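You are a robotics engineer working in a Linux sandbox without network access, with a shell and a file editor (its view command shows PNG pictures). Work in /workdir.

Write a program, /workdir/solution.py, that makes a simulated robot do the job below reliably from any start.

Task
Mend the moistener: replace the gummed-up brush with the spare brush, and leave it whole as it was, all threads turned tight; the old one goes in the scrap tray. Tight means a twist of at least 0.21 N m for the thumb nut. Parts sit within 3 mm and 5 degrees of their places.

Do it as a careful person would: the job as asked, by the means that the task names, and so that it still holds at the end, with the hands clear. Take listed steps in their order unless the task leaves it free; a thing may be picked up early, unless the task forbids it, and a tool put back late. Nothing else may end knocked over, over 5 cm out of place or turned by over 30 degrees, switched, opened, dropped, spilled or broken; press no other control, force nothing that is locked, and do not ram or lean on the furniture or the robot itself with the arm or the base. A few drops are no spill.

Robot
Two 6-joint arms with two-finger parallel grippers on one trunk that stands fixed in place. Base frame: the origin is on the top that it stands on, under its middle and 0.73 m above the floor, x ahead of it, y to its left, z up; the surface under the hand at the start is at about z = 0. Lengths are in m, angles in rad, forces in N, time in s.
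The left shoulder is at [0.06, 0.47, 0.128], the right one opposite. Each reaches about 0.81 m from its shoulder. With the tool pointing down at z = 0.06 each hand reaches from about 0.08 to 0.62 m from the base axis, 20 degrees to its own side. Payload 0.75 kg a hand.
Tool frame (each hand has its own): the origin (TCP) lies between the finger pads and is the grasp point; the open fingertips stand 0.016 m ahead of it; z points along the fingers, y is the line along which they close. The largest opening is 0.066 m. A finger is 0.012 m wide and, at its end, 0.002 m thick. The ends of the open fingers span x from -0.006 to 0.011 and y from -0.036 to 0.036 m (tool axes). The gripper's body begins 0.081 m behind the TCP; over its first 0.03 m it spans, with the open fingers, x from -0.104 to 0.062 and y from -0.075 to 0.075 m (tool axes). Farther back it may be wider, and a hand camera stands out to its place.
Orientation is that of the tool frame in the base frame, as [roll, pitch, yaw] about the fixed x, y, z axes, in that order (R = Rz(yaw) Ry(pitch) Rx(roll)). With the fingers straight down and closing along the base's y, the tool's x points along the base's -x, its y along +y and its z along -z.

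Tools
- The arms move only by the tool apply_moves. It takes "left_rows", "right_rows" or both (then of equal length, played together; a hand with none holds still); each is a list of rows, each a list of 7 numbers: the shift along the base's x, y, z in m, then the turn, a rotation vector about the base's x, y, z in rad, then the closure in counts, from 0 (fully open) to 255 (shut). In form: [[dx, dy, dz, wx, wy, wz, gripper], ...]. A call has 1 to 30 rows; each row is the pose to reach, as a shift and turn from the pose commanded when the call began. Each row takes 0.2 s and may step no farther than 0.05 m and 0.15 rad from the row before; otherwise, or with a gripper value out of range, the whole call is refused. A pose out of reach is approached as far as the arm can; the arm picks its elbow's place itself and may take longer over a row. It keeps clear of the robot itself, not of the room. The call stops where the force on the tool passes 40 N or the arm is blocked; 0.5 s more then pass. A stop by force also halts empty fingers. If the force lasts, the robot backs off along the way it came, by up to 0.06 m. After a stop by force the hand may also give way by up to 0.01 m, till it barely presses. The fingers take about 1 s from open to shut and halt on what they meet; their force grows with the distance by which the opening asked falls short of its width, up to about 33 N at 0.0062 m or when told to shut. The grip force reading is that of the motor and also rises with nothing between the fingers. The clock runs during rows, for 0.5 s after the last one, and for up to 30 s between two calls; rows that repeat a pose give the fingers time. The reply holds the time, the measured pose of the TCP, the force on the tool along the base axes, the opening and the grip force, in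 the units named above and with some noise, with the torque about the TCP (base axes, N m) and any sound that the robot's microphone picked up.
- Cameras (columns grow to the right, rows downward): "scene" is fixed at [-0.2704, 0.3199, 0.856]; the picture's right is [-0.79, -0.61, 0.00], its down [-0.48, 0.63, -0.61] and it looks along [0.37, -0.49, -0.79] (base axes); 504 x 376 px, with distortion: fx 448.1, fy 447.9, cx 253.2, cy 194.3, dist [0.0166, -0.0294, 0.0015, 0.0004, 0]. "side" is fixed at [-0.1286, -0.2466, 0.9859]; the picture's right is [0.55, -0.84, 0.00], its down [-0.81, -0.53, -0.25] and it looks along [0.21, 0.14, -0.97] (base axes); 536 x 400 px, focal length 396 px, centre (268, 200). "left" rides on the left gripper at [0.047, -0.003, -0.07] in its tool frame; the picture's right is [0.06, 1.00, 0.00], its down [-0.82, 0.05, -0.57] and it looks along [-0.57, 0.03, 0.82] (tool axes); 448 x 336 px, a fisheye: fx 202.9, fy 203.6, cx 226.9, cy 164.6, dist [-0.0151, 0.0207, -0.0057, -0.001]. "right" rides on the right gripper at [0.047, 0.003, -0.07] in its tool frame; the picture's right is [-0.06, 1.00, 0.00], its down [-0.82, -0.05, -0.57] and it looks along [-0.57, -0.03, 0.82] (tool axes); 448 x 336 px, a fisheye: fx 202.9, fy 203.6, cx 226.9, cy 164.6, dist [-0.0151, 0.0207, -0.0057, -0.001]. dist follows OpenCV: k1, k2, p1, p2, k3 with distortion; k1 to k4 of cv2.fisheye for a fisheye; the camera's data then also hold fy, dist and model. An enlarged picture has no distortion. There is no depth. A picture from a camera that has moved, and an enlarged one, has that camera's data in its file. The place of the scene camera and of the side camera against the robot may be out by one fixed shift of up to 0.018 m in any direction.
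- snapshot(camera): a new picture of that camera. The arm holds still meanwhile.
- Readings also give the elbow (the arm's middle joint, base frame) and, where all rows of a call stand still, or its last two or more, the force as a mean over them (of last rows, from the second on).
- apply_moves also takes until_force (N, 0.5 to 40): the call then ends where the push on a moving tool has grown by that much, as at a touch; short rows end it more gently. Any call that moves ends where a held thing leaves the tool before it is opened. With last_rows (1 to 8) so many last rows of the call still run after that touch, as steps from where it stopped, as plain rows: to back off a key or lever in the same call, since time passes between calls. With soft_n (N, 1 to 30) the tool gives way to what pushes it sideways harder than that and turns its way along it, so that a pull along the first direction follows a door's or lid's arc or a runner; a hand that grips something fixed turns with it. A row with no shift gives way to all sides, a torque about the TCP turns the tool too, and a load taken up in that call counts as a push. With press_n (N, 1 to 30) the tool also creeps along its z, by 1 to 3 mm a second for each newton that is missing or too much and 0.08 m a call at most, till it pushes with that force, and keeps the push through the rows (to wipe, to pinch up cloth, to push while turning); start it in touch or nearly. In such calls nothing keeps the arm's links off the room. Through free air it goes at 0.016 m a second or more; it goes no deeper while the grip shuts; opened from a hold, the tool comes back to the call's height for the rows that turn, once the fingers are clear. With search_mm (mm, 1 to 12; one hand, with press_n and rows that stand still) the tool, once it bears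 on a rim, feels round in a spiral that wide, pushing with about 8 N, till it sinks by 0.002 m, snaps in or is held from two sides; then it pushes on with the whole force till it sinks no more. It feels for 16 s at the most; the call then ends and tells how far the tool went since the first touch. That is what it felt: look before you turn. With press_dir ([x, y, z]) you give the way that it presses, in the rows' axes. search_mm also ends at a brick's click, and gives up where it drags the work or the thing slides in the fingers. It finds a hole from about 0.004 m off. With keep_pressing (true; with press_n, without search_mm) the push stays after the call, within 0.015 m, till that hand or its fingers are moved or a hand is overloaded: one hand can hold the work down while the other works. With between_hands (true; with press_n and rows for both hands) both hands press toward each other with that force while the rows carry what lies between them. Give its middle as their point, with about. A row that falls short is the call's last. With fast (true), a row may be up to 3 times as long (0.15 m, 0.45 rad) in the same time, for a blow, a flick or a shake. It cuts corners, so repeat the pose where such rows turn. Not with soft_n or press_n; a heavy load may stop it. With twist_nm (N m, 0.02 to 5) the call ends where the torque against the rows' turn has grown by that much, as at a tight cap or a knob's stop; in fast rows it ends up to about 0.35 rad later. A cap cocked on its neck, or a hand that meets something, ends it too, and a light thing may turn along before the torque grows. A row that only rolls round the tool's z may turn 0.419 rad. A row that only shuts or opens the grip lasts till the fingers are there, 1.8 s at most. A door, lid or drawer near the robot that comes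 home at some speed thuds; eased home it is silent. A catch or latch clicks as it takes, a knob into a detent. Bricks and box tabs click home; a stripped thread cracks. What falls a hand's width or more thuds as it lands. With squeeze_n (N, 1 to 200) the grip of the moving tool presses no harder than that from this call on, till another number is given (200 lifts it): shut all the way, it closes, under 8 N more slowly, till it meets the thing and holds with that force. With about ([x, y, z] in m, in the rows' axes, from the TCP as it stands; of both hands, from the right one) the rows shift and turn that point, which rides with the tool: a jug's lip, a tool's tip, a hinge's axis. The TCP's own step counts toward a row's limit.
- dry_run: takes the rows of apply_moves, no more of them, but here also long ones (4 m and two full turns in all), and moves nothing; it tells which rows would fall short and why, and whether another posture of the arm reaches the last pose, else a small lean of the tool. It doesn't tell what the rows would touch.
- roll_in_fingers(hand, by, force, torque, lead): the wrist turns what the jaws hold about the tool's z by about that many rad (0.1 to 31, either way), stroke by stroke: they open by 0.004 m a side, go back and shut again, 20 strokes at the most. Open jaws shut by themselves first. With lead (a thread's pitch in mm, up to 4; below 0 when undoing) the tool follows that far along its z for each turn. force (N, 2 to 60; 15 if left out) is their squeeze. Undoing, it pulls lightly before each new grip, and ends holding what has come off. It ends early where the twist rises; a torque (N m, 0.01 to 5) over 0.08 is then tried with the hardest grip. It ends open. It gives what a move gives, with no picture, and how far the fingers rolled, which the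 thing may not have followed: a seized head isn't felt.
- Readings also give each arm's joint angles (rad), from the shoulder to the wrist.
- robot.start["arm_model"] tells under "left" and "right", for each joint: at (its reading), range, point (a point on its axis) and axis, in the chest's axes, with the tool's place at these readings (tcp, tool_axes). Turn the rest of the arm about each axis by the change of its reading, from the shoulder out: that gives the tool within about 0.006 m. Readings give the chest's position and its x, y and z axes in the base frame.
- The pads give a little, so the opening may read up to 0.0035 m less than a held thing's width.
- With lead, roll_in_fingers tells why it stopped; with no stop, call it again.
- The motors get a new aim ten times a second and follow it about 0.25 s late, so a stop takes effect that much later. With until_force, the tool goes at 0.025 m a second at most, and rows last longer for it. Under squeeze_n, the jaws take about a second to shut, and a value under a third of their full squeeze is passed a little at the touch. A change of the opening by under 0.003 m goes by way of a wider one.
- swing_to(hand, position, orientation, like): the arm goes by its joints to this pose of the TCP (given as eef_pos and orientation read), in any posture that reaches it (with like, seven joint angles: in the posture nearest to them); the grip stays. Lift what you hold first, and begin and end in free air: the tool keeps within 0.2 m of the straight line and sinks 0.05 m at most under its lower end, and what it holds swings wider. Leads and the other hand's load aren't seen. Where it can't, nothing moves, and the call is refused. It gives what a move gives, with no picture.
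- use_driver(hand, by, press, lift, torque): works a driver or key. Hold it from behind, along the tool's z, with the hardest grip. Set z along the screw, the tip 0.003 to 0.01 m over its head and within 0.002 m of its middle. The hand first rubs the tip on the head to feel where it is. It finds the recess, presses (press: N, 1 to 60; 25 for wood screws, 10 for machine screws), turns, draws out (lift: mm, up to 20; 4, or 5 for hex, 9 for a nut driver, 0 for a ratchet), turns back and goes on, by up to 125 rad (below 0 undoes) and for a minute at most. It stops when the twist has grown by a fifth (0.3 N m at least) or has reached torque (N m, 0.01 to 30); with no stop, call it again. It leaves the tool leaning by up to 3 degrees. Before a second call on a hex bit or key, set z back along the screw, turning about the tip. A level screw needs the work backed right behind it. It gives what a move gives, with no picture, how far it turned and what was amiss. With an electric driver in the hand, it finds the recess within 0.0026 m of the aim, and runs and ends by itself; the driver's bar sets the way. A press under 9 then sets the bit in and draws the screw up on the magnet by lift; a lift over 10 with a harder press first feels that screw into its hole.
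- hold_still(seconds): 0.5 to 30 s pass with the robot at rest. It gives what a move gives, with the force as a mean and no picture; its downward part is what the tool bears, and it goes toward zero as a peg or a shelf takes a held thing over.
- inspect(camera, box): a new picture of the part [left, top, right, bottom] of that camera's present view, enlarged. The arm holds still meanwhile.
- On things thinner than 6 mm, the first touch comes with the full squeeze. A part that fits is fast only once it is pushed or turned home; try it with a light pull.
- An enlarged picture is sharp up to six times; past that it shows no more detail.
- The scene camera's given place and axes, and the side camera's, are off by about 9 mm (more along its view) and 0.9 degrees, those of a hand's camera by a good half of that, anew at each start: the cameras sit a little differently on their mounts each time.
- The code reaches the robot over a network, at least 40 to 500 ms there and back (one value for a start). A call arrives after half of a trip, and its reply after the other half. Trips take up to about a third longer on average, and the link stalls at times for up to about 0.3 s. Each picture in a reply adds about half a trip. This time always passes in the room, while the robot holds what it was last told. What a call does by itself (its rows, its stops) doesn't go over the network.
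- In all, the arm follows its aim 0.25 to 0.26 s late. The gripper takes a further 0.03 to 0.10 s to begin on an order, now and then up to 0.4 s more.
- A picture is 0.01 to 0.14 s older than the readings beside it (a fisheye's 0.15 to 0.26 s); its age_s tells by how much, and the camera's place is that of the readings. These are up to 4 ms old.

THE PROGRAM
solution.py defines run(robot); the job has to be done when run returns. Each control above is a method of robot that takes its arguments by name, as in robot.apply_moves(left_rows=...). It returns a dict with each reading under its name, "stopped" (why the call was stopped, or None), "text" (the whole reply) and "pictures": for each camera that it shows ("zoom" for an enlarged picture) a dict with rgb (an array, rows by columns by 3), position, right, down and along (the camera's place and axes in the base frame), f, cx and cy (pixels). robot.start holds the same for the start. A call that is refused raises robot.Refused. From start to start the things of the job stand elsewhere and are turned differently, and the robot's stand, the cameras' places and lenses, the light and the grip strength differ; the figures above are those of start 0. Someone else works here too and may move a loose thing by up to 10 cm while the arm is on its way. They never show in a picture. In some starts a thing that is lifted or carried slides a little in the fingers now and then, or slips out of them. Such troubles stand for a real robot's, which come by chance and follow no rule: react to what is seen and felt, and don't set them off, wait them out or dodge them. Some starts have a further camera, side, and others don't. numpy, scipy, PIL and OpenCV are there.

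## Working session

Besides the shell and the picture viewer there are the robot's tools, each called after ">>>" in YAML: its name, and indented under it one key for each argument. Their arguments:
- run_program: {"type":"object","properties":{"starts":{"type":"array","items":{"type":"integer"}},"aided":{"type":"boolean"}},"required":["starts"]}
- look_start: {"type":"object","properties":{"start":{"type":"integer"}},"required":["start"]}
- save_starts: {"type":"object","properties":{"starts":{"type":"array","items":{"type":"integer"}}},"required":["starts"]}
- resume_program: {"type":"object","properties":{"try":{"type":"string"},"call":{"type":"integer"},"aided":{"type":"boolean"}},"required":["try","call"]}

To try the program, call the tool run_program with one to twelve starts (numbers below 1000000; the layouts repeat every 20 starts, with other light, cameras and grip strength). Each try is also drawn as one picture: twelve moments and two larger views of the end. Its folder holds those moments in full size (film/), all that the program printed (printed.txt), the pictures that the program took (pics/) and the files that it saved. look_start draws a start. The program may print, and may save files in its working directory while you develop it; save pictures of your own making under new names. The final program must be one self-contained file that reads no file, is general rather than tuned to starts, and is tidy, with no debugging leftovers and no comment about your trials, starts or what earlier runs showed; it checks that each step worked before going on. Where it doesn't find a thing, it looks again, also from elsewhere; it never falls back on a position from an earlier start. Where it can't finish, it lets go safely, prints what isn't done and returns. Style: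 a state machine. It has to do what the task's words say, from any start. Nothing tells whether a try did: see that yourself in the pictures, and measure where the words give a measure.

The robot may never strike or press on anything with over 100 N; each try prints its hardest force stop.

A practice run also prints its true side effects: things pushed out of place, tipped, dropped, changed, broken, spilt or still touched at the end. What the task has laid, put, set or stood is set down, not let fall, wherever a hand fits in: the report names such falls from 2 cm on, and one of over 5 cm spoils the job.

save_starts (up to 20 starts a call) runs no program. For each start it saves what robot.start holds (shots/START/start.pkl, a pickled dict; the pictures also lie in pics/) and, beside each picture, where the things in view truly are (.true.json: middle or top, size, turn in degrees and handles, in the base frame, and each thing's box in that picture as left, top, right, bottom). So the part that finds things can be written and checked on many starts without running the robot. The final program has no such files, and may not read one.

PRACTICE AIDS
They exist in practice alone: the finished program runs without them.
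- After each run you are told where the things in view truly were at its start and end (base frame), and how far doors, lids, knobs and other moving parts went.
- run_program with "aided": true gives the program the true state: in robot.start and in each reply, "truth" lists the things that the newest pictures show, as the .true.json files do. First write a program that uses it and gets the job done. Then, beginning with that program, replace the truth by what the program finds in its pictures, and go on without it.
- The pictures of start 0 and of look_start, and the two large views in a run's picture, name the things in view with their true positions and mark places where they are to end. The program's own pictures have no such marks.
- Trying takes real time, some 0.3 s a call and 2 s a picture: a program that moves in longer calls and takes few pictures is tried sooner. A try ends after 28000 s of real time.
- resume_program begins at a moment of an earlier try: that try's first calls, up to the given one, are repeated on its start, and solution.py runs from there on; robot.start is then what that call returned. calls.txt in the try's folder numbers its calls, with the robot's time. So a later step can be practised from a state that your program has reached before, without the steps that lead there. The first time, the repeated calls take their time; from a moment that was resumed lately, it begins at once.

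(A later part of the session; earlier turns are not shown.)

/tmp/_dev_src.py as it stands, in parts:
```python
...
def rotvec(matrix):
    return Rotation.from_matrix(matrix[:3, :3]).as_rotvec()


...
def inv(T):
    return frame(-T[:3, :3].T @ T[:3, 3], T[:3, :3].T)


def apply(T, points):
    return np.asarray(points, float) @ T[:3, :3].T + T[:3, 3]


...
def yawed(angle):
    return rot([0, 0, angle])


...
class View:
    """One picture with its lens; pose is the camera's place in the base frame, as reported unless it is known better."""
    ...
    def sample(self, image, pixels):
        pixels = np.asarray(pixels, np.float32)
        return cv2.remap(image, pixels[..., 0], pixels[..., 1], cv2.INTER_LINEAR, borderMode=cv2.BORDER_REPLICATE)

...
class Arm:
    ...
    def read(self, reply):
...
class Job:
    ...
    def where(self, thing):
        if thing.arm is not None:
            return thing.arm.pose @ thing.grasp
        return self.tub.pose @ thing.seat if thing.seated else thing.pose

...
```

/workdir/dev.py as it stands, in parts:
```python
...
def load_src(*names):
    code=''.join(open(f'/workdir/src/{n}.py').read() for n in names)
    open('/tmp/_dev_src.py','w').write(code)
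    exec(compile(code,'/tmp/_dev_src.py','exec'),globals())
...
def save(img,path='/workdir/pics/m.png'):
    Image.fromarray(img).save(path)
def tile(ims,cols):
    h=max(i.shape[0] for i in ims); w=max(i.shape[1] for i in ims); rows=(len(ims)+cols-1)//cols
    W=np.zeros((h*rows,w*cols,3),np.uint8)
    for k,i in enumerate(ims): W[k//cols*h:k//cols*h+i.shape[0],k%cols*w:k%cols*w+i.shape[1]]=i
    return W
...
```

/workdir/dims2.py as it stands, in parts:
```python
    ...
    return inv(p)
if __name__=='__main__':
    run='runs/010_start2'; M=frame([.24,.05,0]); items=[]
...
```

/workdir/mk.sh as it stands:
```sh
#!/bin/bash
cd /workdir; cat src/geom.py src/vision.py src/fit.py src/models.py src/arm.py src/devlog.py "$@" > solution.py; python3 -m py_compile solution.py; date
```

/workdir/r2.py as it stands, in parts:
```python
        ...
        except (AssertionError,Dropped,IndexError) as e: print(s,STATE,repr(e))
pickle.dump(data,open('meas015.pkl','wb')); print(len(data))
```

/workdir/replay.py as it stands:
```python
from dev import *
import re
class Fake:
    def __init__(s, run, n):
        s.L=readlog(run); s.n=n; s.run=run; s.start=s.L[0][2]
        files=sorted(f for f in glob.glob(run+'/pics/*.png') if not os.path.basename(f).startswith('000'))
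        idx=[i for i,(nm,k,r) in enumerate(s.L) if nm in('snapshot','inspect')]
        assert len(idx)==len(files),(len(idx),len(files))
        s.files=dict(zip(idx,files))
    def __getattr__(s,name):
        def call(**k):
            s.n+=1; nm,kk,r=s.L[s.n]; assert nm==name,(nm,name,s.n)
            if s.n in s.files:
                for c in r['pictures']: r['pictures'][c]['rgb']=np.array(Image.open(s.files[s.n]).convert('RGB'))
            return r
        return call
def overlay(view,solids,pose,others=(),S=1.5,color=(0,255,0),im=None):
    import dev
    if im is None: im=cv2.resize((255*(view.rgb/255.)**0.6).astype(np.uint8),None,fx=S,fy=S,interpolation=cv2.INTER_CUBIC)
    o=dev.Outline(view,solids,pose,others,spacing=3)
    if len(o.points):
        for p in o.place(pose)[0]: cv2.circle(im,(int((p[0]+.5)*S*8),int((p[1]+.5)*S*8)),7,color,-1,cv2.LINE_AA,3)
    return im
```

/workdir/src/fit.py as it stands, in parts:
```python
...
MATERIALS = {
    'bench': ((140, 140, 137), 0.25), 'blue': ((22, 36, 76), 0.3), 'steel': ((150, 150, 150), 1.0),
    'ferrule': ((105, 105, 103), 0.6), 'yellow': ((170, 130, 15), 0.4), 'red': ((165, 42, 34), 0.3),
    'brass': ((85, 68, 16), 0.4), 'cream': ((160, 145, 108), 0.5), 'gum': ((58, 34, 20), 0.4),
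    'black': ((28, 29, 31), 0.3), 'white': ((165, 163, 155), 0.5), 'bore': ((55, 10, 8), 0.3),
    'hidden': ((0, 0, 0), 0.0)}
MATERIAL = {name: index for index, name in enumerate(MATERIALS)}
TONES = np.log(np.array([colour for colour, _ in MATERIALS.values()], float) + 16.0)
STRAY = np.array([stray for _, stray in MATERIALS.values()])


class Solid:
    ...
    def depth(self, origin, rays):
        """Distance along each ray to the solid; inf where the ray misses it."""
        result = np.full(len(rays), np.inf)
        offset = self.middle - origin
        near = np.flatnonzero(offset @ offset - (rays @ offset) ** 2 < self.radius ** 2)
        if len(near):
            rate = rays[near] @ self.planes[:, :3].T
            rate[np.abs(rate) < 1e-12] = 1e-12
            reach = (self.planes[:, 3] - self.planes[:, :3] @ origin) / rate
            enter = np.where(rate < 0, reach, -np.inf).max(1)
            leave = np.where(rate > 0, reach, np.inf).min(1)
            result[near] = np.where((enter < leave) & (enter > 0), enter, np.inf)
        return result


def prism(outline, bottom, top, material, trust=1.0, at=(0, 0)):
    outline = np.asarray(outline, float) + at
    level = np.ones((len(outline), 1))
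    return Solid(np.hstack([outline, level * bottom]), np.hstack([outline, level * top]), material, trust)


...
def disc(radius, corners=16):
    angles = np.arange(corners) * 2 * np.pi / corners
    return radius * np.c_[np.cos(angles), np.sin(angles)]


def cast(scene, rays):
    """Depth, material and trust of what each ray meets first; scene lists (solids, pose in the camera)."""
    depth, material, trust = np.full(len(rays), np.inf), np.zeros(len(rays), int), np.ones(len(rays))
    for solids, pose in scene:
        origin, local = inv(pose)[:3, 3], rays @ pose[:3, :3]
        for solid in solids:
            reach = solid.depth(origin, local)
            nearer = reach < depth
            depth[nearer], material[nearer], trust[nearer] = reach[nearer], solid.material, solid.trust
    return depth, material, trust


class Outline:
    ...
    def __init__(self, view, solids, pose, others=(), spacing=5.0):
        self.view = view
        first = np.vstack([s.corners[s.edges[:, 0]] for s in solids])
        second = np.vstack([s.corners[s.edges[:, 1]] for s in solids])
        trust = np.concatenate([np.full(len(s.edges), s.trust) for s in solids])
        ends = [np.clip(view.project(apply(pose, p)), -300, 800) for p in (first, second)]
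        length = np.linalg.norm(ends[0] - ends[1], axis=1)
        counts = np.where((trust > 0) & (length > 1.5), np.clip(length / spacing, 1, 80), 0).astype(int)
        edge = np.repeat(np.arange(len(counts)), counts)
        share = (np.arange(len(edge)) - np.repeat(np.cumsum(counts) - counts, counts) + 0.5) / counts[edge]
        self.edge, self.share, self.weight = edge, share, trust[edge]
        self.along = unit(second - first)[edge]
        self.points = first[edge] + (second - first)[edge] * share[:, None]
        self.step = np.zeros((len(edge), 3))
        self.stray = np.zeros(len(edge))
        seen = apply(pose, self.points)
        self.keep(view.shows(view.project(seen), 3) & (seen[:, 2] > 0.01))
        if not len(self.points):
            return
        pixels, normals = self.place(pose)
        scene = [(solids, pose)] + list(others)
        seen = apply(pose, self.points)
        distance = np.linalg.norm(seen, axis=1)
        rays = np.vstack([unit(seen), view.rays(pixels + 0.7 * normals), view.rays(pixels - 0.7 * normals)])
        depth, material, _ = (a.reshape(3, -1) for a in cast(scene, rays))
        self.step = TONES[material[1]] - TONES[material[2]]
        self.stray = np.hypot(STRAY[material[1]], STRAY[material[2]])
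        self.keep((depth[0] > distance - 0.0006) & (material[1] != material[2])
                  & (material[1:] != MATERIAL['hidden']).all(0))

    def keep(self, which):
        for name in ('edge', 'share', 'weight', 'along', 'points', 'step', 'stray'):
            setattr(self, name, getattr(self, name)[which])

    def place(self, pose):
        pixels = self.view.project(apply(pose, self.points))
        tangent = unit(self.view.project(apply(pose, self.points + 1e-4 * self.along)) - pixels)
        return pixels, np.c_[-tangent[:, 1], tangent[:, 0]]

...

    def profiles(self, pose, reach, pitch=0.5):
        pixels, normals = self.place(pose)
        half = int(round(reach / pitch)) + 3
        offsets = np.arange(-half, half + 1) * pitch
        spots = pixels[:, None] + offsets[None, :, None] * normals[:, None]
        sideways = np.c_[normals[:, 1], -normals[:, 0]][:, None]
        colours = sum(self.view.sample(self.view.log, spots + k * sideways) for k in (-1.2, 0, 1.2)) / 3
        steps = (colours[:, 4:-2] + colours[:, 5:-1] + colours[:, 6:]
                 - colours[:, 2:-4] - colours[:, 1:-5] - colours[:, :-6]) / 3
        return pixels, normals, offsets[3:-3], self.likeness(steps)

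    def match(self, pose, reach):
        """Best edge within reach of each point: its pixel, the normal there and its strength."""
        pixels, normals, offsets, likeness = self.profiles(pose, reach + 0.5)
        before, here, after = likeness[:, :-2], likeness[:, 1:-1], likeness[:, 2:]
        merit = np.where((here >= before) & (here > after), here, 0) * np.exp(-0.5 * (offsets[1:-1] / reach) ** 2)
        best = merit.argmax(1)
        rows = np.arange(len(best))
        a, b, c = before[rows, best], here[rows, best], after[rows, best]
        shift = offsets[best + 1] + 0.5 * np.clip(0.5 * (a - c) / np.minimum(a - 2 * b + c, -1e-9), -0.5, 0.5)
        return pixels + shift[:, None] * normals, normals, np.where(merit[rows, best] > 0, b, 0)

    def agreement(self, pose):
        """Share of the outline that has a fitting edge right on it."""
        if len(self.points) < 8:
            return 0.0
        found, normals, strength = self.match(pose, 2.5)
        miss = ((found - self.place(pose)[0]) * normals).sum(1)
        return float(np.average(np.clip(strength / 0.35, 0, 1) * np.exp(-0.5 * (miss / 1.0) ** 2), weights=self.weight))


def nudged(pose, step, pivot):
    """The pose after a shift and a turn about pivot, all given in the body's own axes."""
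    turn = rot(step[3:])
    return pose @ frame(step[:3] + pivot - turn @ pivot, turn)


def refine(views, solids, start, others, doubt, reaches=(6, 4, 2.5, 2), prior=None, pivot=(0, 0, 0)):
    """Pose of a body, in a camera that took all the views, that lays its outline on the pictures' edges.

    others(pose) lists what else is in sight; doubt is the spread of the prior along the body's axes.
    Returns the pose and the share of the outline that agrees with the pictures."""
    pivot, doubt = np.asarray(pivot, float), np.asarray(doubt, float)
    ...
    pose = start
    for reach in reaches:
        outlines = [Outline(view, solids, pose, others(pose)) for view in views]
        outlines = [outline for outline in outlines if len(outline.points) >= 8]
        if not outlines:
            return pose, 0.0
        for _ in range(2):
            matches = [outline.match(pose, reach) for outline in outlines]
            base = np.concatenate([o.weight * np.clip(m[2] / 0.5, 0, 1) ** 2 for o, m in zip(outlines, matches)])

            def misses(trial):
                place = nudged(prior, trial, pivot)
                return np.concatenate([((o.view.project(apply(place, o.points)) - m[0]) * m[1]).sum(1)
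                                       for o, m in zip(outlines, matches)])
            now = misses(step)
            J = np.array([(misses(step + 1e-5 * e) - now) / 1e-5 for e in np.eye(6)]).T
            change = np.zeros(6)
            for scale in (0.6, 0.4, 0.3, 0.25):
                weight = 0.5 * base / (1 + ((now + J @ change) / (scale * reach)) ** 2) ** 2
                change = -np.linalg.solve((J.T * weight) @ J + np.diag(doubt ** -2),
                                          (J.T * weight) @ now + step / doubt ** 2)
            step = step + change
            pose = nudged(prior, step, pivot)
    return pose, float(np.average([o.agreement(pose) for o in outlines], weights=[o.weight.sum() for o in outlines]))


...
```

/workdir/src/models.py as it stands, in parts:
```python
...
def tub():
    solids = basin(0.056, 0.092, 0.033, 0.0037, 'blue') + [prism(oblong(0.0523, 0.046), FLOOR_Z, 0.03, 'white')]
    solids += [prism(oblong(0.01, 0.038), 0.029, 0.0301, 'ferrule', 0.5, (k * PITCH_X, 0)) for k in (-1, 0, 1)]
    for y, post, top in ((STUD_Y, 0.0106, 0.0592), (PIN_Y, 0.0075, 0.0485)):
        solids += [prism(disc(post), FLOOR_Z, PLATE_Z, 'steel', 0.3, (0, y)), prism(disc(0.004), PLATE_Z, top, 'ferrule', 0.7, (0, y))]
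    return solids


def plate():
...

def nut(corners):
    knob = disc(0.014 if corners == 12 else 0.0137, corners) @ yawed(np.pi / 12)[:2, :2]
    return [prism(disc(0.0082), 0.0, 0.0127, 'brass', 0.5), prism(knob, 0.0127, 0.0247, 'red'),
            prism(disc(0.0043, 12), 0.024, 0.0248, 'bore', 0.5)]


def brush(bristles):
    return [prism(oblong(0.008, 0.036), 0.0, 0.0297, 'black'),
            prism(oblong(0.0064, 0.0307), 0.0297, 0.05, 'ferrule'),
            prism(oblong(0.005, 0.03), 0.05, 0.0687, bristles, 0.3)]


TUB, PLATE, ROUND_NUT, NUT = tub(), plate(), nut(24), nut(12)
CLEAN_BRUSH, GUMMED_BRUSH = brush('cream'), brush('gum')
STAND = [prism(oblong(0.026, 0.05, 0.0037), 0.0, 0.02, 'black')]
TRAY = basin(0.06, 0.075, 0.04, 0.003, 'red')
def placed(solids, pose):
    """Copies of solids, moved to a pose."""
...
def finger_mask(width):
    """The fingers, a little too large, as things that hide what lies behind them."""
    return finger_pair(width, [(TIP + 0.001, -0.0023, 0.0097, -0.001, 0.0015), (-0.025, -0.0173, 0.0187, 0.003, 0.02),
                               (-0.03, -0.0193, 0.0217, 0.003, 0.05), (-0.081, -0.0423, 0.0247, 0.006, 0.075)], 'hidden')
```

```bash
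cd /workdir && python3 - <<'EOF'
s=open('src/fit.py').read()
s=s.replace("""    'hidden': ((0, 0, 0), 0.0)}""","""    'sheen': ((68, 69, 73), 0.4), 'hidden': ((0, 0, 0), 0.0)}""")
s=s.replace('''        """Distance along each ray to the solid; inf where the ray misses it."""
        result = np.full(len(rays), np.inf)
''','''        """Distance along each ray to the solid (inf where it misses), and how squarely the ray meets it."""
        result, square = np.full(len(rays), np.inf), np.ones(len(rays))
''')
s=s.replace('''            enter = np.where(rate < 0, reach, -np.inf).max(1)
            leave = np.where(rate > 0, reach, np.inf).min(1)
            result[near] = np.where((enter < leave) & (enter > 0), enter, np.inf)
        return result
''','''            face = np.arange(len(near)), np.where(rate < 0, reach, -np.inf).argmax(1)
            leave = np.where(rate > 0, reach, np.inf).min(1)
            result[near] = np.where((reach[face] < leave) & (reach[face] > 0), reach[face], np.inf)
            square[near] = -rate[face]
        return result, square
''')
s=s.replace('''    """Depth, material and trust of what each ray meets first; scene lists (solids, pose in the camera)."""
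    depth, material, trust = np.full(len(rays), np.inf), np.zeros(len(rays), int), np.ones(len(rays))
''','''    """Depth and material of what each ray meets first; scene lists (solids, pose in the camera)."""
    depth, material, square = np.full(len(rays), np.inf), np.zeros(len(rays), int), np.ones(len(rays))
''')
s=s.replace('''            reach = solid.depth(origin, local)
            nearer = reach < depth
            depth[nearer], material[nearer], trust[nearer] = reach[nearer], solid.material, solid.trust
    return depth, material, trust
''','''            reach, angle = solid.depth(origin, local)
            nearer = reach < depth
            depth[nearer], material[nearer], square[nearer] = reach[nearer], solid.material, angle[nearer]
    material[(material == MATERIAL['black']) & (square < 0.2)] = MATERIAL['sheen']
    return depth, material
''')
s=s.replace("depth, material, _ = (a.reshape(3, -1)","depth, material = (a.reshape(3, -1)")
s=s.replace('''            base = np.concatenate([o.weight * np.clip(m[2] / 0.5, 0, 1) ** 2 for o, m in zip(outlines, matches)])
''','''            base = np.concatenate([o.information(pose, m[2]) for o, m in zip(outlines, matches)])
''')
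s=s.replace("weight = 0.5 * base /","weight = base /")
s=s.replace('''    def agreement(self, pose):''','''    def information(self, pose, strength):
        """Weight of each matched point; those of one edge share the error of the model there."""
        clear = np.clip(strength / 0.5, 0, 1) ** 2
        flaw = MODEL_ERROR / self.weight * self.view.focal[0] / np.linalg.norm(apply(pose, self.points), axis=1)
        return clear / (1 / self.weight + np.bincount(self.edge, clear)[self.edge] * flaw ** 2)

    def agreement(self, pose):''')
s=s.replace("STRAY = np.array([stray for _, stray in MATERIALS.values()])\n","STRAY = np.array([stray for _, stray in MATERIALS.values()])\nMODEL_ERROR = 0.00015\n")
open('src/fit.py','w').write(s)
s=open('src/models.py').read()
s=s.replace("0.05, 0.0687, bristles","0.05, 0.07, bristles")
open('src/models.py','w').write(s)
EOF
cat > ev.py <<'EOF'
from dev import *
load_src('geom','vision','fit','models')
from dev import *
from replay import overlay
import dev
data=pickle.load(open('meas015.pkl','rb'))
def solids_of(l,rec):
    if l=='nut': return NUT if (rec['held'] and rec['things'][0]=='nut') else ROUND_NUT
    return dict(tub=TUB,plate=PLATE,old=GUMMED_BRUSH,spare=CLEAN_BRUSH,clean0=CLEAN_BRUSH,clean1=CLEAN_BRUSH,stand=STAND,tray=TRAY)[l]
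def setup(rec):
    W=rec['where']; th=rec['things']; guess=W[th[0]]; tc=inv(rec['camera'])
    solids=solids_of(th[0],rec)+[s for t in th[1:] for s in placed(solids_of(t,rec),inv(guess)@W[t])]
    scene=[(finger_mask(rec['width']),inv(rec['mount']))]+[(solids_of(t,rec),tc@W[t]) for t in W if t not in th and W[t] is not None]
    return [View(p) for p in rec['pics']],solids,tc@guess,scene
if __name__=='__main__':
    name,held=sys.argv[1],sys.argv[2]=='held'
    ims=[]
    for i,rec in enumerate(data):
        if rec['things'][0]!=name or rec['held']!=held: continue
        views,solids,prior,scene=setup(rec)
        old=inv(rec['camera'])@rec['result'][0]
        doubt=[0.002]*3+[0.02]*3
        st=prior if held else old
        pose=refine(views[:1],solids,st,lambda _:scene,doubt,(4,3),pivot=rec['pivot'])[0]
        pose,q=refine(views,solids,pose,lambda _:scene,doubt,(6,4,3,2),st,rec['pivot'])
        d=lambda p:(np.r_[apply(inv(prior)@p,rec['pivot'])-rec['pivot'],rotvec(inv(prior)@p)]*1000).round(1)
        print(i,rec['run'][-2:],rec['state'],'old %.2f'%rec['result'][1],d(old),'new %.2f'%q,d(pose))
        im=overlay(views[1],solids,prior,scene,S=0.9,color=(255,0,0)); im=overlay(views[1],solids,pose,scene,S=0.9,im=im)
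        cv2.putText(im,'%d %.2f'%(i,q),(4,16),0,0.6,(0,255,255),2); ims.append(im)
    a=int(sys.argv[3]) if len(sys.argv)>3 else 0
    save(tile(ims[a:a+8],4))
EOF
python3 ev.py spare held; python3 ev.py nut held
```

```text
12 t0 take_spare old 0.66 [  1.1   0.7  -0.6  10.  -18.5   0.4] new 0.61 [ 0.6  0.9 -1.8 -4.9  0.8 -2.8]
14 t0 seat_spare old 0.66 [-0.5  0.5 -2.1 67.8 36.2  1.2] new 0.58 [ -0.5   0.3  -1.2  -7.6  -2.3 -15.6]
16 t0 seat_spare old 0.70 [-0.2 -0.   0.   3.5 -2.2 12.6] new 0.60 [-0.1 -0.7  0.3 15.4 -3.   7.1]
49 t3 take_spare old 0.58 [  0.4   1.4  -0.4   4.3 -29.2   8.6] new 0.49 [ -0.    1.6  -1.3 -12.9  -9.7  -3. ]
51 t3 seat_spare old 0.61 [ -0.3   1.   -1.9  40.    6.  -24.9] new 0.48 [-1.1  0.4 -2.5 -3.7  3.4 -3.1]
53 t3 seat_spare old 0.61 [-0.4 -0.9  0.6 21.7 20.  16.3] new 0.60 [-0.1 -0.9  0.1 13.7 -0.7  1.7]
80 t5 take_spare old 0.75 [-2.  -0.3  0.7 16.9 -5.8  2.5] new 0.69 [ -1.8   0.1  -0.6  -0.8 -10.6   1.6]
82 t5 seat_spare old 0.58 [ 0.2  0.3 -0.4 13.9  0.2 -0.4] new 0.60 [  0.1   0.3  -1.1 -14.8   0.6   1.7]
84 t5 seat_spare old 0.57 [-0.  -0.3  0.5 -4.3 -3.3 -1.1] new 0.59 [ -0.   -0.6  -0.4 -22.   -1.1  -0.5]
111 t6 take_spare old 0.81 [-0.7  0.3  0.6 20.4 -4.1 -0.8] new 0.77 [-0.6  0.6 -0.4 -5.2 -3.6 -0.7]
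113 t6 seat_spare old 0.67 [  0.1  -0.4   2.2 -11.7 -26.   -6.4] new 0.58 [  0.6   0.   -0.2 -13.5   4.4 -22. ]
115 t6 seat_spare old 0.67 [ 0.  -1.2  0.5 -2.4 -0.1 -0.7] new 0.65 [  0.1  -0.2  -0.7 -23.1   1.5  -5. ]
142 t7 take_spare old 0.67 [ -0.5  -0.5   0.5  -3.4 -16.5  -9.2] new 0.54 [-0.4 -0.2 -1.  -1.3 -1.5 -6.7]
144 t7 seat_spare old 0.60 [-0.   0.2 -1.5  9.1  2.4 -2.8] new 0.61 [-0.   0.4 -2.3  3.8 -5.5 -4.8]
146 t7 seat_spare old 0.69 [-0.1  0.  -0.1 -2.2  4.2 10.1] new 0.70 [-0.2  0.2 -1.5 -5.  -3.9  4.8]
2 t0 undo_nut old 0.79 [ -0.2  -0.1  -2.1 -16.3  12.5  88.6] new 0.28 [-0.3 -0.4 -2.6  0.2 -0.9  0.4]
26 t0 fetch_nut old 0.70 [  1.    0.3   0.2 -31.8  19.5 112.9] new 0.34 [ 0.7  0.   0.5 -3.5  1.8  3.1]
28 t0 seat_nut old 0.76 [-0.2  0.   0.4 11.9 19.6 15.3] new 0.28 [ 0.2 -0.4 -1.1  0.2  0.9  0.7]
30 t0 seat_nut old 0.73 [ 0.   0.  -0.   5.5 -1.9  3.8] new 0.29 [ 0.4 -0.3 -1.4  0.1 -2.6 -0.7]
33 t1 undo_nut old 0.30 [ 1.  -0.5 -2.3 -7.8 -8.7  1.2] new 0.22 [ 1.3 -0.8 -3.2  2.5 -0.9 -1.9]
39 t3 undo_nut old 0.31 [ -0.2  -0.3  -1.9  -7.3 -19.8   8.2] new 0.24 [ 0.2 -0.4 -2.8  0.  -1.  -0.2]
63 t3 fetch_nut old 0.46 [  0.1  -1.2   0.7 -12.5  -3.2  39.5] new 0.39 [ 0.1 -1.4  0.9 -1.4 -1.7  2.4]
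65 t3 seat_nut old 0.70 [  0.3   0.1  -0.6 -25.   12.8  60.1] new 0.26 [ 0.4 -0.2 -1.7  0.9 -0.6  1.5]
67 t3 seat_nut old 0.67 [-0.3  0.   0.3 17.1 -8.5 23.6] new 0.18 [-0.1 -0.2 -0.9  1.8 -1.6 -0. ]
70 t5 undo_nut old 0.55 [  1.    1.8  -1.4  -3.1 -17.8 -94.2] new 0.34 [ 1.1  1.6 -1.8 -1.  -0.2 -0.3]
94 t5 fetch_nut old 0.67 [  1.1   1.4  -0.    1.2  45.5 -48.6] new 0.39 [ 0.8  1.2 -0.3  0.4  1.2 -2.3]
96 t5 seat_nut old 0.77 [ -0.1   0.1   0.3 -22.9   2.7 -31.1] new 0.40 [ 0.2 -0.2 -0.8  1.   0.7 -2.5]
98 t5 seat_nut old 0.74 [-0.   0.1  0.1 -5.5 13.6 -3.8] new 0.41 [ 0.3 -0.1 -1.1  0.2  1.4 -1.6]
101 t6 undo_nut old 0.36 [  0.   -0.3  -1.2 -11.   -9.5  23.4] new 0.31 [ 0.  -0.5 -1.5  0.4 -0.8  1.3]
125 t6 fetch_nut old 0.45 [  0.2   1.1   0.6 -15.1   0.5  12. ] new 0.32 [ 0.6  0.7 -0.2 -0.8 -0.7  2.4]
127 t6 seat_nut old 0.48 [ 0.2  0.  -0.2 -7.1 -1.8 18. ] new 0.31 [ 0.5 -0.3 -1.2 -0.7 -1.1  2.2]
129 t6 seat_nut old 0.59 [  0.1   0.1  -0.  -16.9   0.4  46.2] new 0.31 [ 0.4 -0.3 -1.1  0.2 -1.3  2. ]
132 t7 undo_nut old 0.34 [ -0.4  -0.4  -0.8 -15.  -11.9   2. ] new 0.25 [-0.  -0.6 -1.7 -0.8 -1.1  2.1]
158 t7 fetch_nut old 0.68 [  0.5  -0.3  -0.3  14.9  -6.8 -97.1] new 0.38 [ 0.5 -0.4 -0.5  1.4 -0.4 -2.4]
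160 t7 seat_nut old 0.68 [ -0.4  -0.   -2.1  -8.   10.2 -40.2] new 0.20 [-1.2 -0.4 -1.9 -0.2  2.9 -0.2]
162 t7 seat_nut old 0.64 [-0.  -0.   0.  -7.7  6.2 -5.7] new 0.20 [-0.1 -0.5 -0.6 -1.3  2.9 -0.3]
```

View /workdir/pics/m.png

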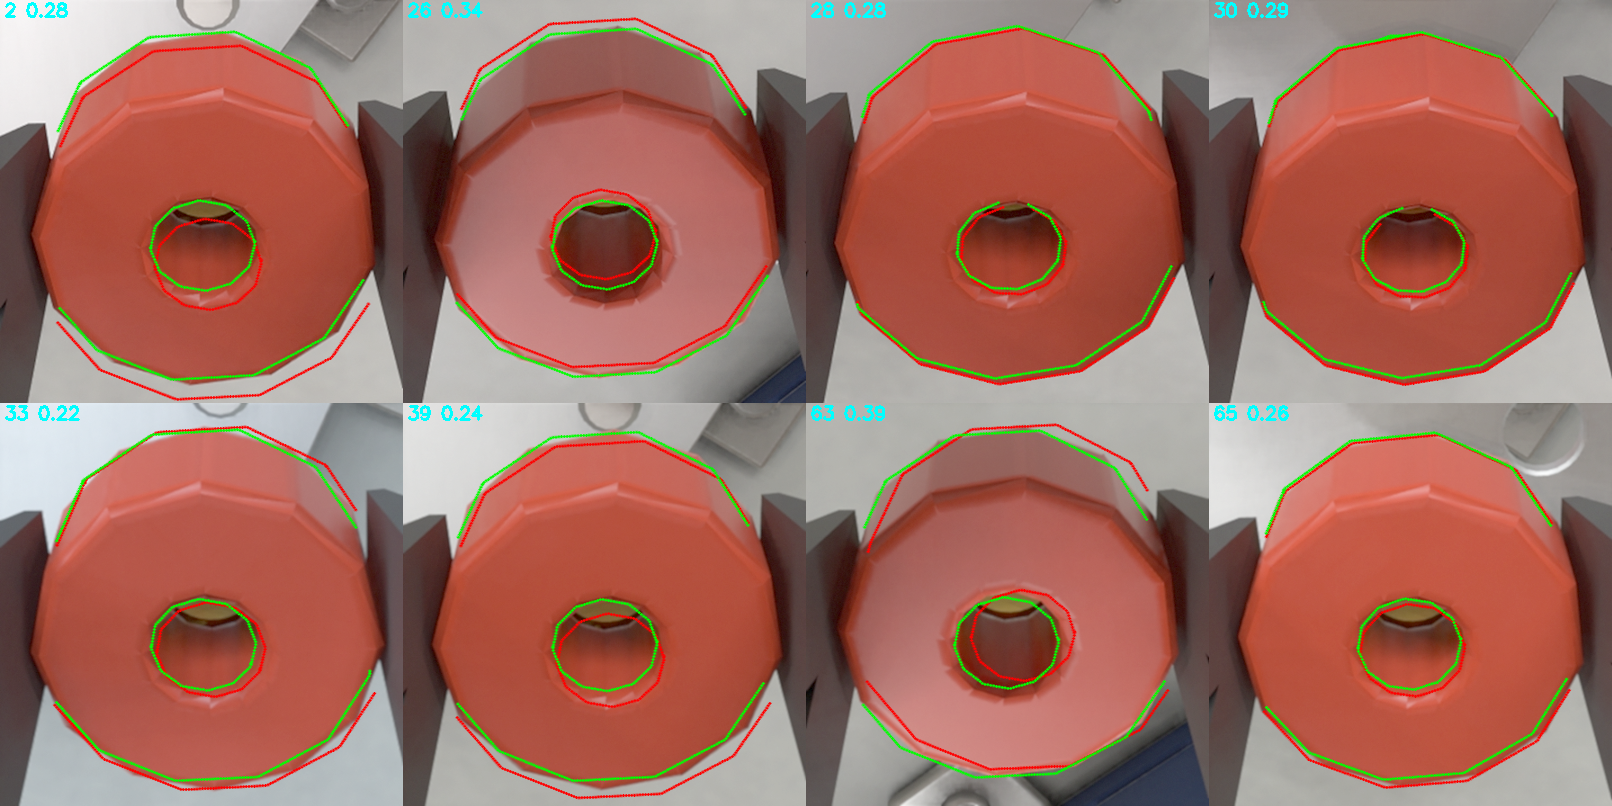

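```bash
cd /workdir && python3 - <<'EOF'
s=open('src/fit.py').read()
a=s.index("    def profiles(self"); b=s.index("def nudged")
s=s[:a]+'''    def match(self, pose, reach):
        """Best edge within reach, in grains, of each point: its pixel, the normal there and its strength."""
        pixels, normals = self.place(pose)
        offsets = np.arange(-int(2 * reach) - 4, int(2 * reach) + 5) * 0.5 * self.grain
        spots = pixels[:, None] + offsets[None, :, None] * normals[:, None]
        sideways = np.c_[normals[:, 1], -normals[:, 0]][:, None]
        colours = sum(self.view.sample(self.view.log, spots + k * sideways) for k in (-1.2, 0, 1.2)) / 3
        likeness = self.likeness((colours[:, 4:-2] + colours[:, 5:-1] + colours[:, 6:]
                                  - colours[:, 2:-4] - colours[:, 1:-5] - colours[:, :-6]) / 3)
        before, here, after, offsets = likeness[:, :-2], likeness[:, 1:-1], likeness[:, 2:], offsets[4:-4]
        merit = np.where((here >= before) & (here > after), here, 0) * np.exp(-0.5 * (offsets / (reach * self.grain)) ** 2)
        best = np.arange(len(merit)), merit.argmax(1)
        a, b, c = before[best], here[best], after[best]
        shift = offsets[best[1]] + 0.5 * self.grain * np.clip(0.5 * (a - c) / np.minimum(a - 2 * b + c, -1e-9), -0.5, 0.5)
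        return pixels + shift[:, None] * normals, normals, np.where(merit[best] > 0, b, 0)

    def information(self, strength):
        """Weight of each matched point; those of one edge share the model's flaw there."""
        clear = np.clip(strength / 0.5, 0, 1) ** 2
        return clear / (1 / self.weight + np.bincount(self.edge, clear)[self.edge] * self.flaw ** 2)

    def agreement(self, pose):
        """Share of the outline that has a fitting edge right on it."""
        if len(self.points) < 8:
            return 0.0
        found, normals, strength = self.match(pose, 2.5)
        miss = ((found - self.place(pose)[0]) * normals).sum(1) / np.hypot(1.0, np.minimum(self.flaw, 1.5 * self.grain))
        return float(np.average(np.clip(strength / 0.35, 0, 1) * np.exp(-0.5 * miss ** 2), weights=self.weight))


'''+s[b:]
s=s.replace("""        seen = apply(pose, self.points)
        self.keep(view.shows""","""        seen = apply(pose, self.points)
        self.flaw = MODEL_ERROR / self.weight * view.focal[0] / np.linalg.norm(seen, axis=1)
        self.keep(view.shows""")
s=s.replace("""        pixels, normals = self.place(pose)
        scene = [(solids, pose)]""","""        self.grain = max(1.0, np.median(self.flaw))
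        pixels, normals = self.place(pose)
        scene = [(solids, pose)]""")
s=s.replace("self.edge, self.share, self.weight = edge, share, trust[edge]","self.edge, self.weight = edge, trust[edge]")
s=s.replace("for name in ('edge', 'share', 'weight', 'along', 'points', 'step', 'stray'):","for name in ('edge', 'weight', 'flaw', 'along', 'points', 'step', 'stray'):")
s=s.replace("o.information(pose, m[2]) for o, m in zip(outlines, matches)])","o.information(m[2]) for o, m in zip(outlines, matches)])\n            grain = np.concatenate([np.full(len(o.points), o.grain) for o in outlines])")
s=s.replace("(scale * reach)) ** 2) ** 2","(scale * reach * grain)) ** 2) ** 2")
open('src/fit.py','w').write(s)
s=open('src/models.py').read()
s=s.replace('''def nut(corners):
    knob = disc(0.014 if corners == 12 else 0.0137, corners) @ yawed(np.pi / 12)[:2, :2]
    return [prism(disc(0.0082), 0.0, 0.0127, 'brass', 0.5), prism(knob, 0.0127, 0.0247, 'red'),
''','''def nut():
    return [prism(disc(0.0082), 0.0, 0.0127, 'brass', 0.5), prism(disc(0.0136, 20), 0.0127, 0.0247, 'red', 0.7),
''')
s=s.replace("TUB, PLATE, ROUND_NUT, NUT = tub(), plate(), nut(24), nut(12)","TUB, PLATE, NUT = tub(), plate(), nut()")
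open('src/models.py','w').write(s)
s=open('ev.py').read()
s=s.replace("return NUT if (rec['held'] and rec['things'][0]=='nut') else ROUND_NUT","return NUT")
open('ev.py','w').write(s)
EOF
python3 ev.py nut held | cut -c1-150| head -12; python3 ev.py nut no | cut -c1-150; python3 ev.py plate held; python3 ev.py plate no; python3 ev.py old held;  python3 ev.py spare no; python3 ev.py tray no; python3 ev.py spare held
```

```text
2 t0 undo_nut old 0.79 [ -0.2  -0.1  -2.1 -16.3  12.5  88.6] new 0.80 [-0.7 -0.2 -1.2 -1.2 -0.4  1.6]
26 t0 fetch_nut old 0.70 [  1.    0.3   0.2 -31.8  19.5 112.9] new 0.80 [ 0.3  0.2  1.3 -4.6  2.7  1.8]
28 t0 seat_nut old 0.76 [-0.2  0.   0.4 11.9 19.6 15.3] new 0.80 [-0.7  0.   1.   3.2 -1.7 -0.1]
30 t0 seat_nut old 0.73 [ 0.   0.  -0.   5.5 -1.9  3.8] new 0.81 [-0.6  0.1  0.8  4.4 -3.8 -1.4]
33 t1 undo_nut old 0.30 [ 1.  -0.5 -2.3 -7.8 -8.7  1.2] new 0.77 [ 0.4 -0.5 -0.6  0.3 -1.1 -0.1]
39 t3 undo_nut old 0.31 [ -0.2  -0.3  -1.9  -7.3 -19.8   8.2] new 0.79 [-0.6 -0.2 -0.5 -3.6  1.   1.4]
63 t3 fetch_nut old 0.46 [  0.1  -1.2   0.7 -12.5  -3.2  39.5] new 0.79 [-0.3 -1.2  1.5 -0.3  1.4  0.2]
65 t3 seat_nut old 0.70 [  0.3   0.1  -0.6 -25.   12.8  60.1] new 0.78 [-0.3  0.   0.4  0.7  2.1 -0.5]
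67 t3 seat_nut old 0.67 [-0.3  0.   0.3 17.1 -8.5 23.6] new 0.76 [-0.4  0.   0.7  6.4 -0.8 -1.4]
70 t5 undo_nut old 0.55 [  1.    1.8  -1.4  -3.1 -17.8 -94.2] new 0.76 [ 0.6  1.7 -0.6  0.3  0.6 -0.3]
94 t5 fetch_nut old 0.67 [  1.1   1.4  -0.    1.2  45.5 -48.6] new 0.75 [ 0.4  1.5  0.9 -1.6  4.7 -1.2]
96 t5 seat_nut old 0.77 [ -0.1   0.1   0.3 -22.9   2.7 -31.1] new 0.78 [-0.5  0.   0.9 -0.4 -0.9 -1.1]
24 t0 fetch_nut old 0.52 [   2.     1.2    3.7    4.4  -21.5 -105.2] new 0.71 [   1.6    1.2    5.1    4.4  -19.5 -105.6]
25 t0 fetch_nut old 0.37 [ 0.9 -0.1 -2.4 13.7 -4.2 -5.9] new 0.66 [ 0.5  0.1 -0.1 10.5 -3.2 -4.1]
61 t3 fetch_nut old 0.56 [-1.   0.1  0.3  4.   1.6  5.9] new 0.71 [-1.3  0.1  1.3  1.5  0.5  6.5]
62 t3 fetch_nut old 0.40 [ 0.9  0.1 -0.2  1.1 -4.8 11.6] new 0.69 [ 0.2  0.2  1.7 -1.7 -6.  12.7]
92 t5 fetch_nut old 0.34 [  8.1  -1.1   0.2   7.8 -56.1  17.1] new 0.65 [  7.8  -0.9   2.9   9.1 -51.5  16.8]
93 t5 fetch_nut old 0.37 [-1.2  0.2  1.8  1.2 -1.1  2.3] new 0.66 [-1.5  0.4  3.   0.1  1.4  2.1]
123 t6 fetch_nut old 0.61 [ -1.7   0.5  -0.4   0.9 -10.6 -18.6] new 0.74 [ -2.    0.6   0.8   1.5 -10.2 -17.7]
124 t6 fetch_nut old 0.55 [ 0.2 -0.2  0.6 -5.6 10.6  2.5] new 0.74 [-0.3 -0.1  1.8 -6.6  9.3  1.3]
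156 t7 fetch_nut old 0.59 [  -0.7   -0.7   -1.1   -1.8   -2.4 -192.4] new 0.74 [  -1.    -0.7    0.1   -1.4   -4.1 -190.8]
157 t7 fetch_nut old 0.50 [ -0.1  -0.    0.7  -2.9  -7.9 -16. ] new 0.73 [ -0.5   0.    1.7  -1.9  -9.9 -15.3]
5 t0 take_plate old 0.75 [ 0.4 -0.3 -0.  -1.1  8.   4.5] new 0.77 [ 0.4 -0.3 -0.1 -3.4  5.8  1.2]
19 t0 fetch_plate old 0.64 [ 0.7  0.  -0.7  4.1  3.2  1.9] new 0.65 [ 0.7  0.  -0.7  4.3  2.6  1.7]
21 t0 seat_plate old 0.78 [-0.2 -0.1  0.6 -4.1  3.5 -1.2] new 0.78 [-0.2 -0.1  0.2  2.1 -1.  -1.2]
23 t0 seat_plate old 0.78 [ 0.1  0.1 -0.3  2.3 -0.6  1.6] new 0.78 [ 0.1  0.1 -0.5  7.  -2.9  1.1]
36 t1 take_plate old 0.78 [ 0.8 -0.7  0.3 -7.3 13.9  1.1] new 0.80 [ 0.7 -0.7  0.2 -5.9 10.3  1.1]
42 t3 take_plate old 0.81 [-0.2  0.2 -0.8 -9.4  8.7  5.3] new 0.82 [-0.2 -0.  -0.8 -2.9  7.8  4.9]
56 t3 fetch_plate old 0.71 [ 0.7 -0.3 -0.4 -3.1 -6.6  1.1] new 0.72 [ 0.7 -0.3 -0.6 -2.  -5.7  1.4]
58 t3 seat_plate old 0.80 [-0.1 -0.2  0.1  3.7  3.5 -1.5] new 0.81 [-0.1 -0.2  0.1  2.6  6.8 -1.8]
60 t3 seat_plate old 0.71 [-0.   0.1  0.2 -8.1  4.9 -0.8] new 0.73 [-0.   0.1  0.1 -7.1  3.6 -0.1]
73 t5 take_plate old 0.75 [ 0.5 -0.3 -0.6 -0.8 10.1  4.3] new 0.76 [ 0.4 -0.3 -0.7 -0.9  9.8  4.2]
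87 t5 fetch_plate old 0.58 [ 0.1 -0.3 -0.8  2.6  4.6  1.7] new 0.59 [ 0.1  0.1 -0.9 -2.8  1.   2.6]
89 t5 seat_plate old 0.73 [ 0.  -0.   0.2  4.1  4.1  0.3] new 0.74 [0.  0.  0.1 3.  3.3 0.1]
91 t5 seat_plate old 0.70 [ 0.1  0.1 -0.1  1.6 -0.1  0.7] new 0.72 [ 0.   0.2 -0.1 -0.3  0.6  0.5]
104 t6 take_plate old 0.81 [ 1.  -0.2 -5.4 -6.7  9.7 -1.7] new 0.82 [ 1.  -0.2 -5.5 -6.5  8.2 -1.7]
118 t6 fetch_plate old 0.61 [-0.4  0.4  0.8 -1.1  0.7  1.2] new 0.63 [-0.4  0.4  0.8 -0.9  1.   1.5]
120 t6 seat_plate old 0.77 [ 0.1 -0.2  0.3  1.5 11.3  0.2] new 0.79 [ 0.1 -0.2  0.3  2.8  7.4  0.2]
122 t6 seat_plate old 0.79 [-0.2  0.1 -0.1 -1.  -7.7  0.2] new 0.80 [-0.2 -0.  -0.1  1.4 -7.2 -0.3]
135 t7 take_plate old 0.81 [ 0.2  0.3 -0.2 -9.5  6.9 -1.1] new 0.82 [ 0.2  0.3 -0.2 -9.5  6.2 -1.5]
151 t7 fetch_plate old 0.70 [ 0.7  0.2 -1.6 -0.6 -1.1 -0.3] new 0.71 [ 0.7  0.1 -1.6 -1.1 -2.1 -0.1]
153 t7 seat_plate old 0.75 [ 0.  -0.1 -2.9  1.2  7.   0.5] new 0.76 [-0.1 -0.1 -2.7 -2.   4.9 -1.2]
155 t7 seat_plate old 0.80 [-0.   0.1 -3.1  4.9 -1.1  0.6] new 0.81 [-0.1  0.  -3.   5.4 -0.5  0.3]
17 t0 fetch_plate old 0.79 [-1.5 -0.2 -0.2  6.8 11.   3.2] new 0.80 [-1.5 -0.2 -0.2  7.1 12.   3.1]
18 t0 fetch_plate old 0.73 [ 0.  -0.  -0.2 -0.  -1.7  2.8] new 0.75 [-0.  -0.  -0.4  0.2 -6.2  2.5]
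54 t3 fetch_plate old 0.79 [ -0.4   2.8   1.7  16.7  -1.7 -19.2] new 0.79 [ -0.5   2.7   1.7  16.1  -1.3 -19.3]
55 t3 fetch_plate old 0.78 [-0.  -0.7 -0.1 -0.3  0.2 -1.9] new 0.79 [-0.  -0.7 -0.3  1.4 -3.4 -2. ]
85 t5 fetch_plate old 0.75 [ 0.6 -0.2  1.7 -4.5  6.8 -1.5] new 0.76 [ 0.6 -0.2  1.7 -4.1  7.5 -1.5]
86 t5 fetch_plate old 0.73 [ 0.7  0.1 -0.   7.7  2.1  2.1] new 0.74 [ 0.7  0.3 -0.1  1.7 -1.8  2.4]
116 t6 fetch_plate old 0.82 [ -0.8  -1.7  -7.4  -5.4 -15.8   0.7] new 0.82 [ -0.8  -1.7  -7.4  -6.1 -17.    0.9]
117 t6 fetch_plate old 0.82 [-0.8  0.4  0.6  2.7  0.3  0.5] new 0.83 [-0.8  0.3  0.5  2.  -1.8  0.9]
147 t7 fetch_plate old 0.79 [  0.6   0.5   2.4 -10.2   5.4  -1.2] new 0.80 [  0.6   0.4   2.4 -12.4   5.4  -1.1]
148 t7 fetch_plate old 0.11 [-0.  -0.4 -0.2  0.2  0.3 -9.7] new 0.11 [ -0.1  -0.5  -0.2   1.    1.  -10.1]
149 t7 fetch_plate old 0.76 [ 1.   6.3  2.9 -9.3  2.3  6.6] new 0.78 [  1.    6.3   3.  -17.    1.2   6.8]
150 t7 fetch_plate old 0.82 [ 0.2  0.7  0.1 -4.5  1.4 -0.4] new 0.83 [ 0.2  0.6  0.1 -6.1  0.1 -0.3]
8 t0 take_old old 0.63 [-1.  -1.1  0.1  4.1  3.5 -3.1] new 0.74 [-0.7 -0.7 -1.1 -5.4 -1.  -0.9]
45 t3 take_old old 0.64 [ -0.2  -0.9  -0.5  -2.5 -23.8   2. ] new 0.72 [-0.3 -1.  -0.8  0.7 -8.8 -4.3]
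76 t5 take_old old 0.70 [  0.4  -0.5  -0.2  -6.4 -36.4   7.3] new 0.71 [  0.3  -0.8  -1.   -0.7 -18.2   6.9]
107 t6 take_old old 0.66 [-0.7 -1.4  0.2  2.9 -8.7 -1.7] new 0.66 [-0.6  0.2 -0.8  4.4 -6.1 -3.3]
138 t7 take_old old 0.69 [ -0.1  -0.   -1.8  -7.2 -27.1  11.4] new 0.71 [-0.1 -0.1 -2.1 -0.8 -5.4  0.8]
10 t0 take_spare old 0.81 [-2.   2.5  5.3  2.2 11.9  3. ] new 0.82 [ -1.9   3.    5.6 -11.3  10.8   3. ]
11 t0 take_spare old 0.77 [ 0.5  0.9 -0.6 -1.1 -3.2  0.2] new 0.78 [ 0.4  1.  -0.6 -3.7 -5.  -1. ]
47 t3 take_spare old 0.77 [ 1.9 -1.1  0.2 -8.7 -1.   5.1] new 0.77 [  1.8  -0.6   0.4 -20.7  -4.1   4.1]
48 t3 take_spare old 0.75 [-0.5  0.2  0.8  9.4 -3.2  0.4] new 0.77 [-0.5  1.2  0.5 -4.5 -4.2 -0.7]
78 t5 take_spare old 0.85 [ -6.   -5.5  -3.6   1.1 -10.8 -11.9] new 0.68 [-5.5 -6.1 -4.3 17.6 -0.4 -8.6]
79 t5 take_spare old 0.87 [ -1.5   0.2   1.4 -13.7  -3.4   3.3] new 0.78 [ -1.4   0.3   1.5 -16.2  -2.1   3.7]
109 t6 take_spare old 0.85 [  4.9  -0.1  -1.    9.1 -26.1  -0.3] new 0.83 [  5.   -0.1  -1.1  10.3 -23.6  -0.1]
110 t6 take_spare old 0.80 [-1.1  0.6  0.6 -5.7 -3.6  1.8] new 0.79 [-1.   0.1  0.4  5.2 -0.5  3.3]
140 t7 take_spare old 0.83 [ 1.8 -0.4 -1.6 10.   7.1 -9.3] new 0.82 [ 1.5 -0.5 -1.6 11.2 -2.5 -9.5]
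141 t7 take_spare old 0.84 [ -0.3   0.1   0.8  -3.8 -14.6   0.8] new 0.85 [ -0.3   0.2   0.9  -6.6 -12.7   1.1]
9 t0 scrap_old old 0.79 [ 0.1 -3.9 -0.4 -4.2 -9.8 -1.7] new 0.70 [ -0.7  -3.6  -2.8  -9.3 -11.6  -0.9]
46 t3 scrap_old old 0.83 [ -0.1  -0.5  -0.7   6.5 -12.1  -1.5] new 0.72 [ -0.7  -0.3  -2.4   3.2 -13.1  -0.6]
77 t5 scrap_old old 0.81 [-8.1 -2.6 -3.5 -1.8  1.  -7.4] new 0.82 [-8.1 -2.6 -3.6 -1.   1.4 -7.8]
108 t6 scrap_old old 0.80 [-2.2 -1.3 -6.3 -1.9 -8.1  1. ] new 0.68 [ -2.8  -1.   -7.8  -6.9 -10.2   2.2]
139 t7 scrap_old old 0.88 [ 0.3 -2.7 -0.2 -0.2 -5.9 -0. ] new 0.88 [ 0.3 -2.7 -0.2  0.6 -7.1  0. ]
12 t0 take_spare old 0.66 [  1.1   0.7  -0.6  10.  -18.5   0.4] new 0.70 [ 0.6  0.9 -1.8 -4.9  0.8 -2.8]
14 t0 seat_spare old 0.66 [-0.5  0.5 -2.1 67.8 36.2  1.2] new 0.65 [ -0.5   0.3  -1.3  -7.9  -1.8 -14.8]
16 t0 seat_spare old 0.70 [-0.2 -0.   0.   3.5 -2.2 12.6] new 0.67 [-0.1 -0.7  0.3 15.  -3.   7. ]
49 t3 take_spare old 0.58 [  0.4   1.4  -0.4   4.3 -29.2   8.6] new 0.57 [ -0.    1.6  -1.3 -12.8  -9.7  -3. ]
51 t3 seat_spare old 0.61 [ -0.3   1.   -1.9  40.    6.  -24.9] new 0.54 [-1.1  0.4 -2.5 -3.8  3.4 -3.2]
53 t3 seat_spare old 0.61 [-0.4 -0.9  0.6 21.7 20.  16.3] new 0.69 [-0.1 -0.9  0.1 13.7 -0.7  1.7]
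80 t5 take_spare old 0.75 [-2.  -0.3  0.7 16.9 -5.8  2.5] new 0.76 [ -1.8   0.1  -0.6  -0.7 -10.7   1.5]
82 t5 seat_spare old 0.58 [ 0.2  0.3 -0.4 13.9  0.2 -0.4] new 0.67 [  0.1   0.3  -1.1 -14.9   0.4   1.7]
84 t5 seat_spare old 0.57 [-0.  -0.3  0.5 -4.3 -3.3 -1.1] new 0.66 [ -0.   -0.6  -0.4 -22.1  -1.   -0.5]
111 t6 take_spare old 0.81 [-0.7  0.3  0.6 20.4 -4.1 -0.8] new 0.82 [-0.6  0.6 -0.4 -5.2 -3.6 -0.7]
113 t6 seat_spare old 0.67 [  0.1  -0.4   2.2 -11.7 -26.   -6.4] new 0.64 [  0.6   0.   -0.1 -13.4   4.4 -22. ]
115 t6 seat_spare old 0.67 [ 0.  -1.2  0.5 -2.4 -0.1 -0.7] new 0.71 [  0.1  -0.2  -0.7 -23.1   1.5  -5. ]
142 t7 take_spare old 0.67 [ -0.5  -0.5   0.5  -3.4 -16.5  -9.2] new 0.65 [-0.4 -0.2 -1.  -1.3 -1.5 -6.7]
144 t7 seat_spare old 0.60 [-0.   0.2 -1.5  9.1  2.4 -2.8] new 0.68 [-0.   0.4 -2.3  3.9 -5.5 -4.8]
146 t7 seat_spare old 0.69 [-0.1  0.  -0.1 -2.2  4.2 10.1] new 0.76 [-0.2  0.2 -1.5 -5.  -3.9  4.8]
```

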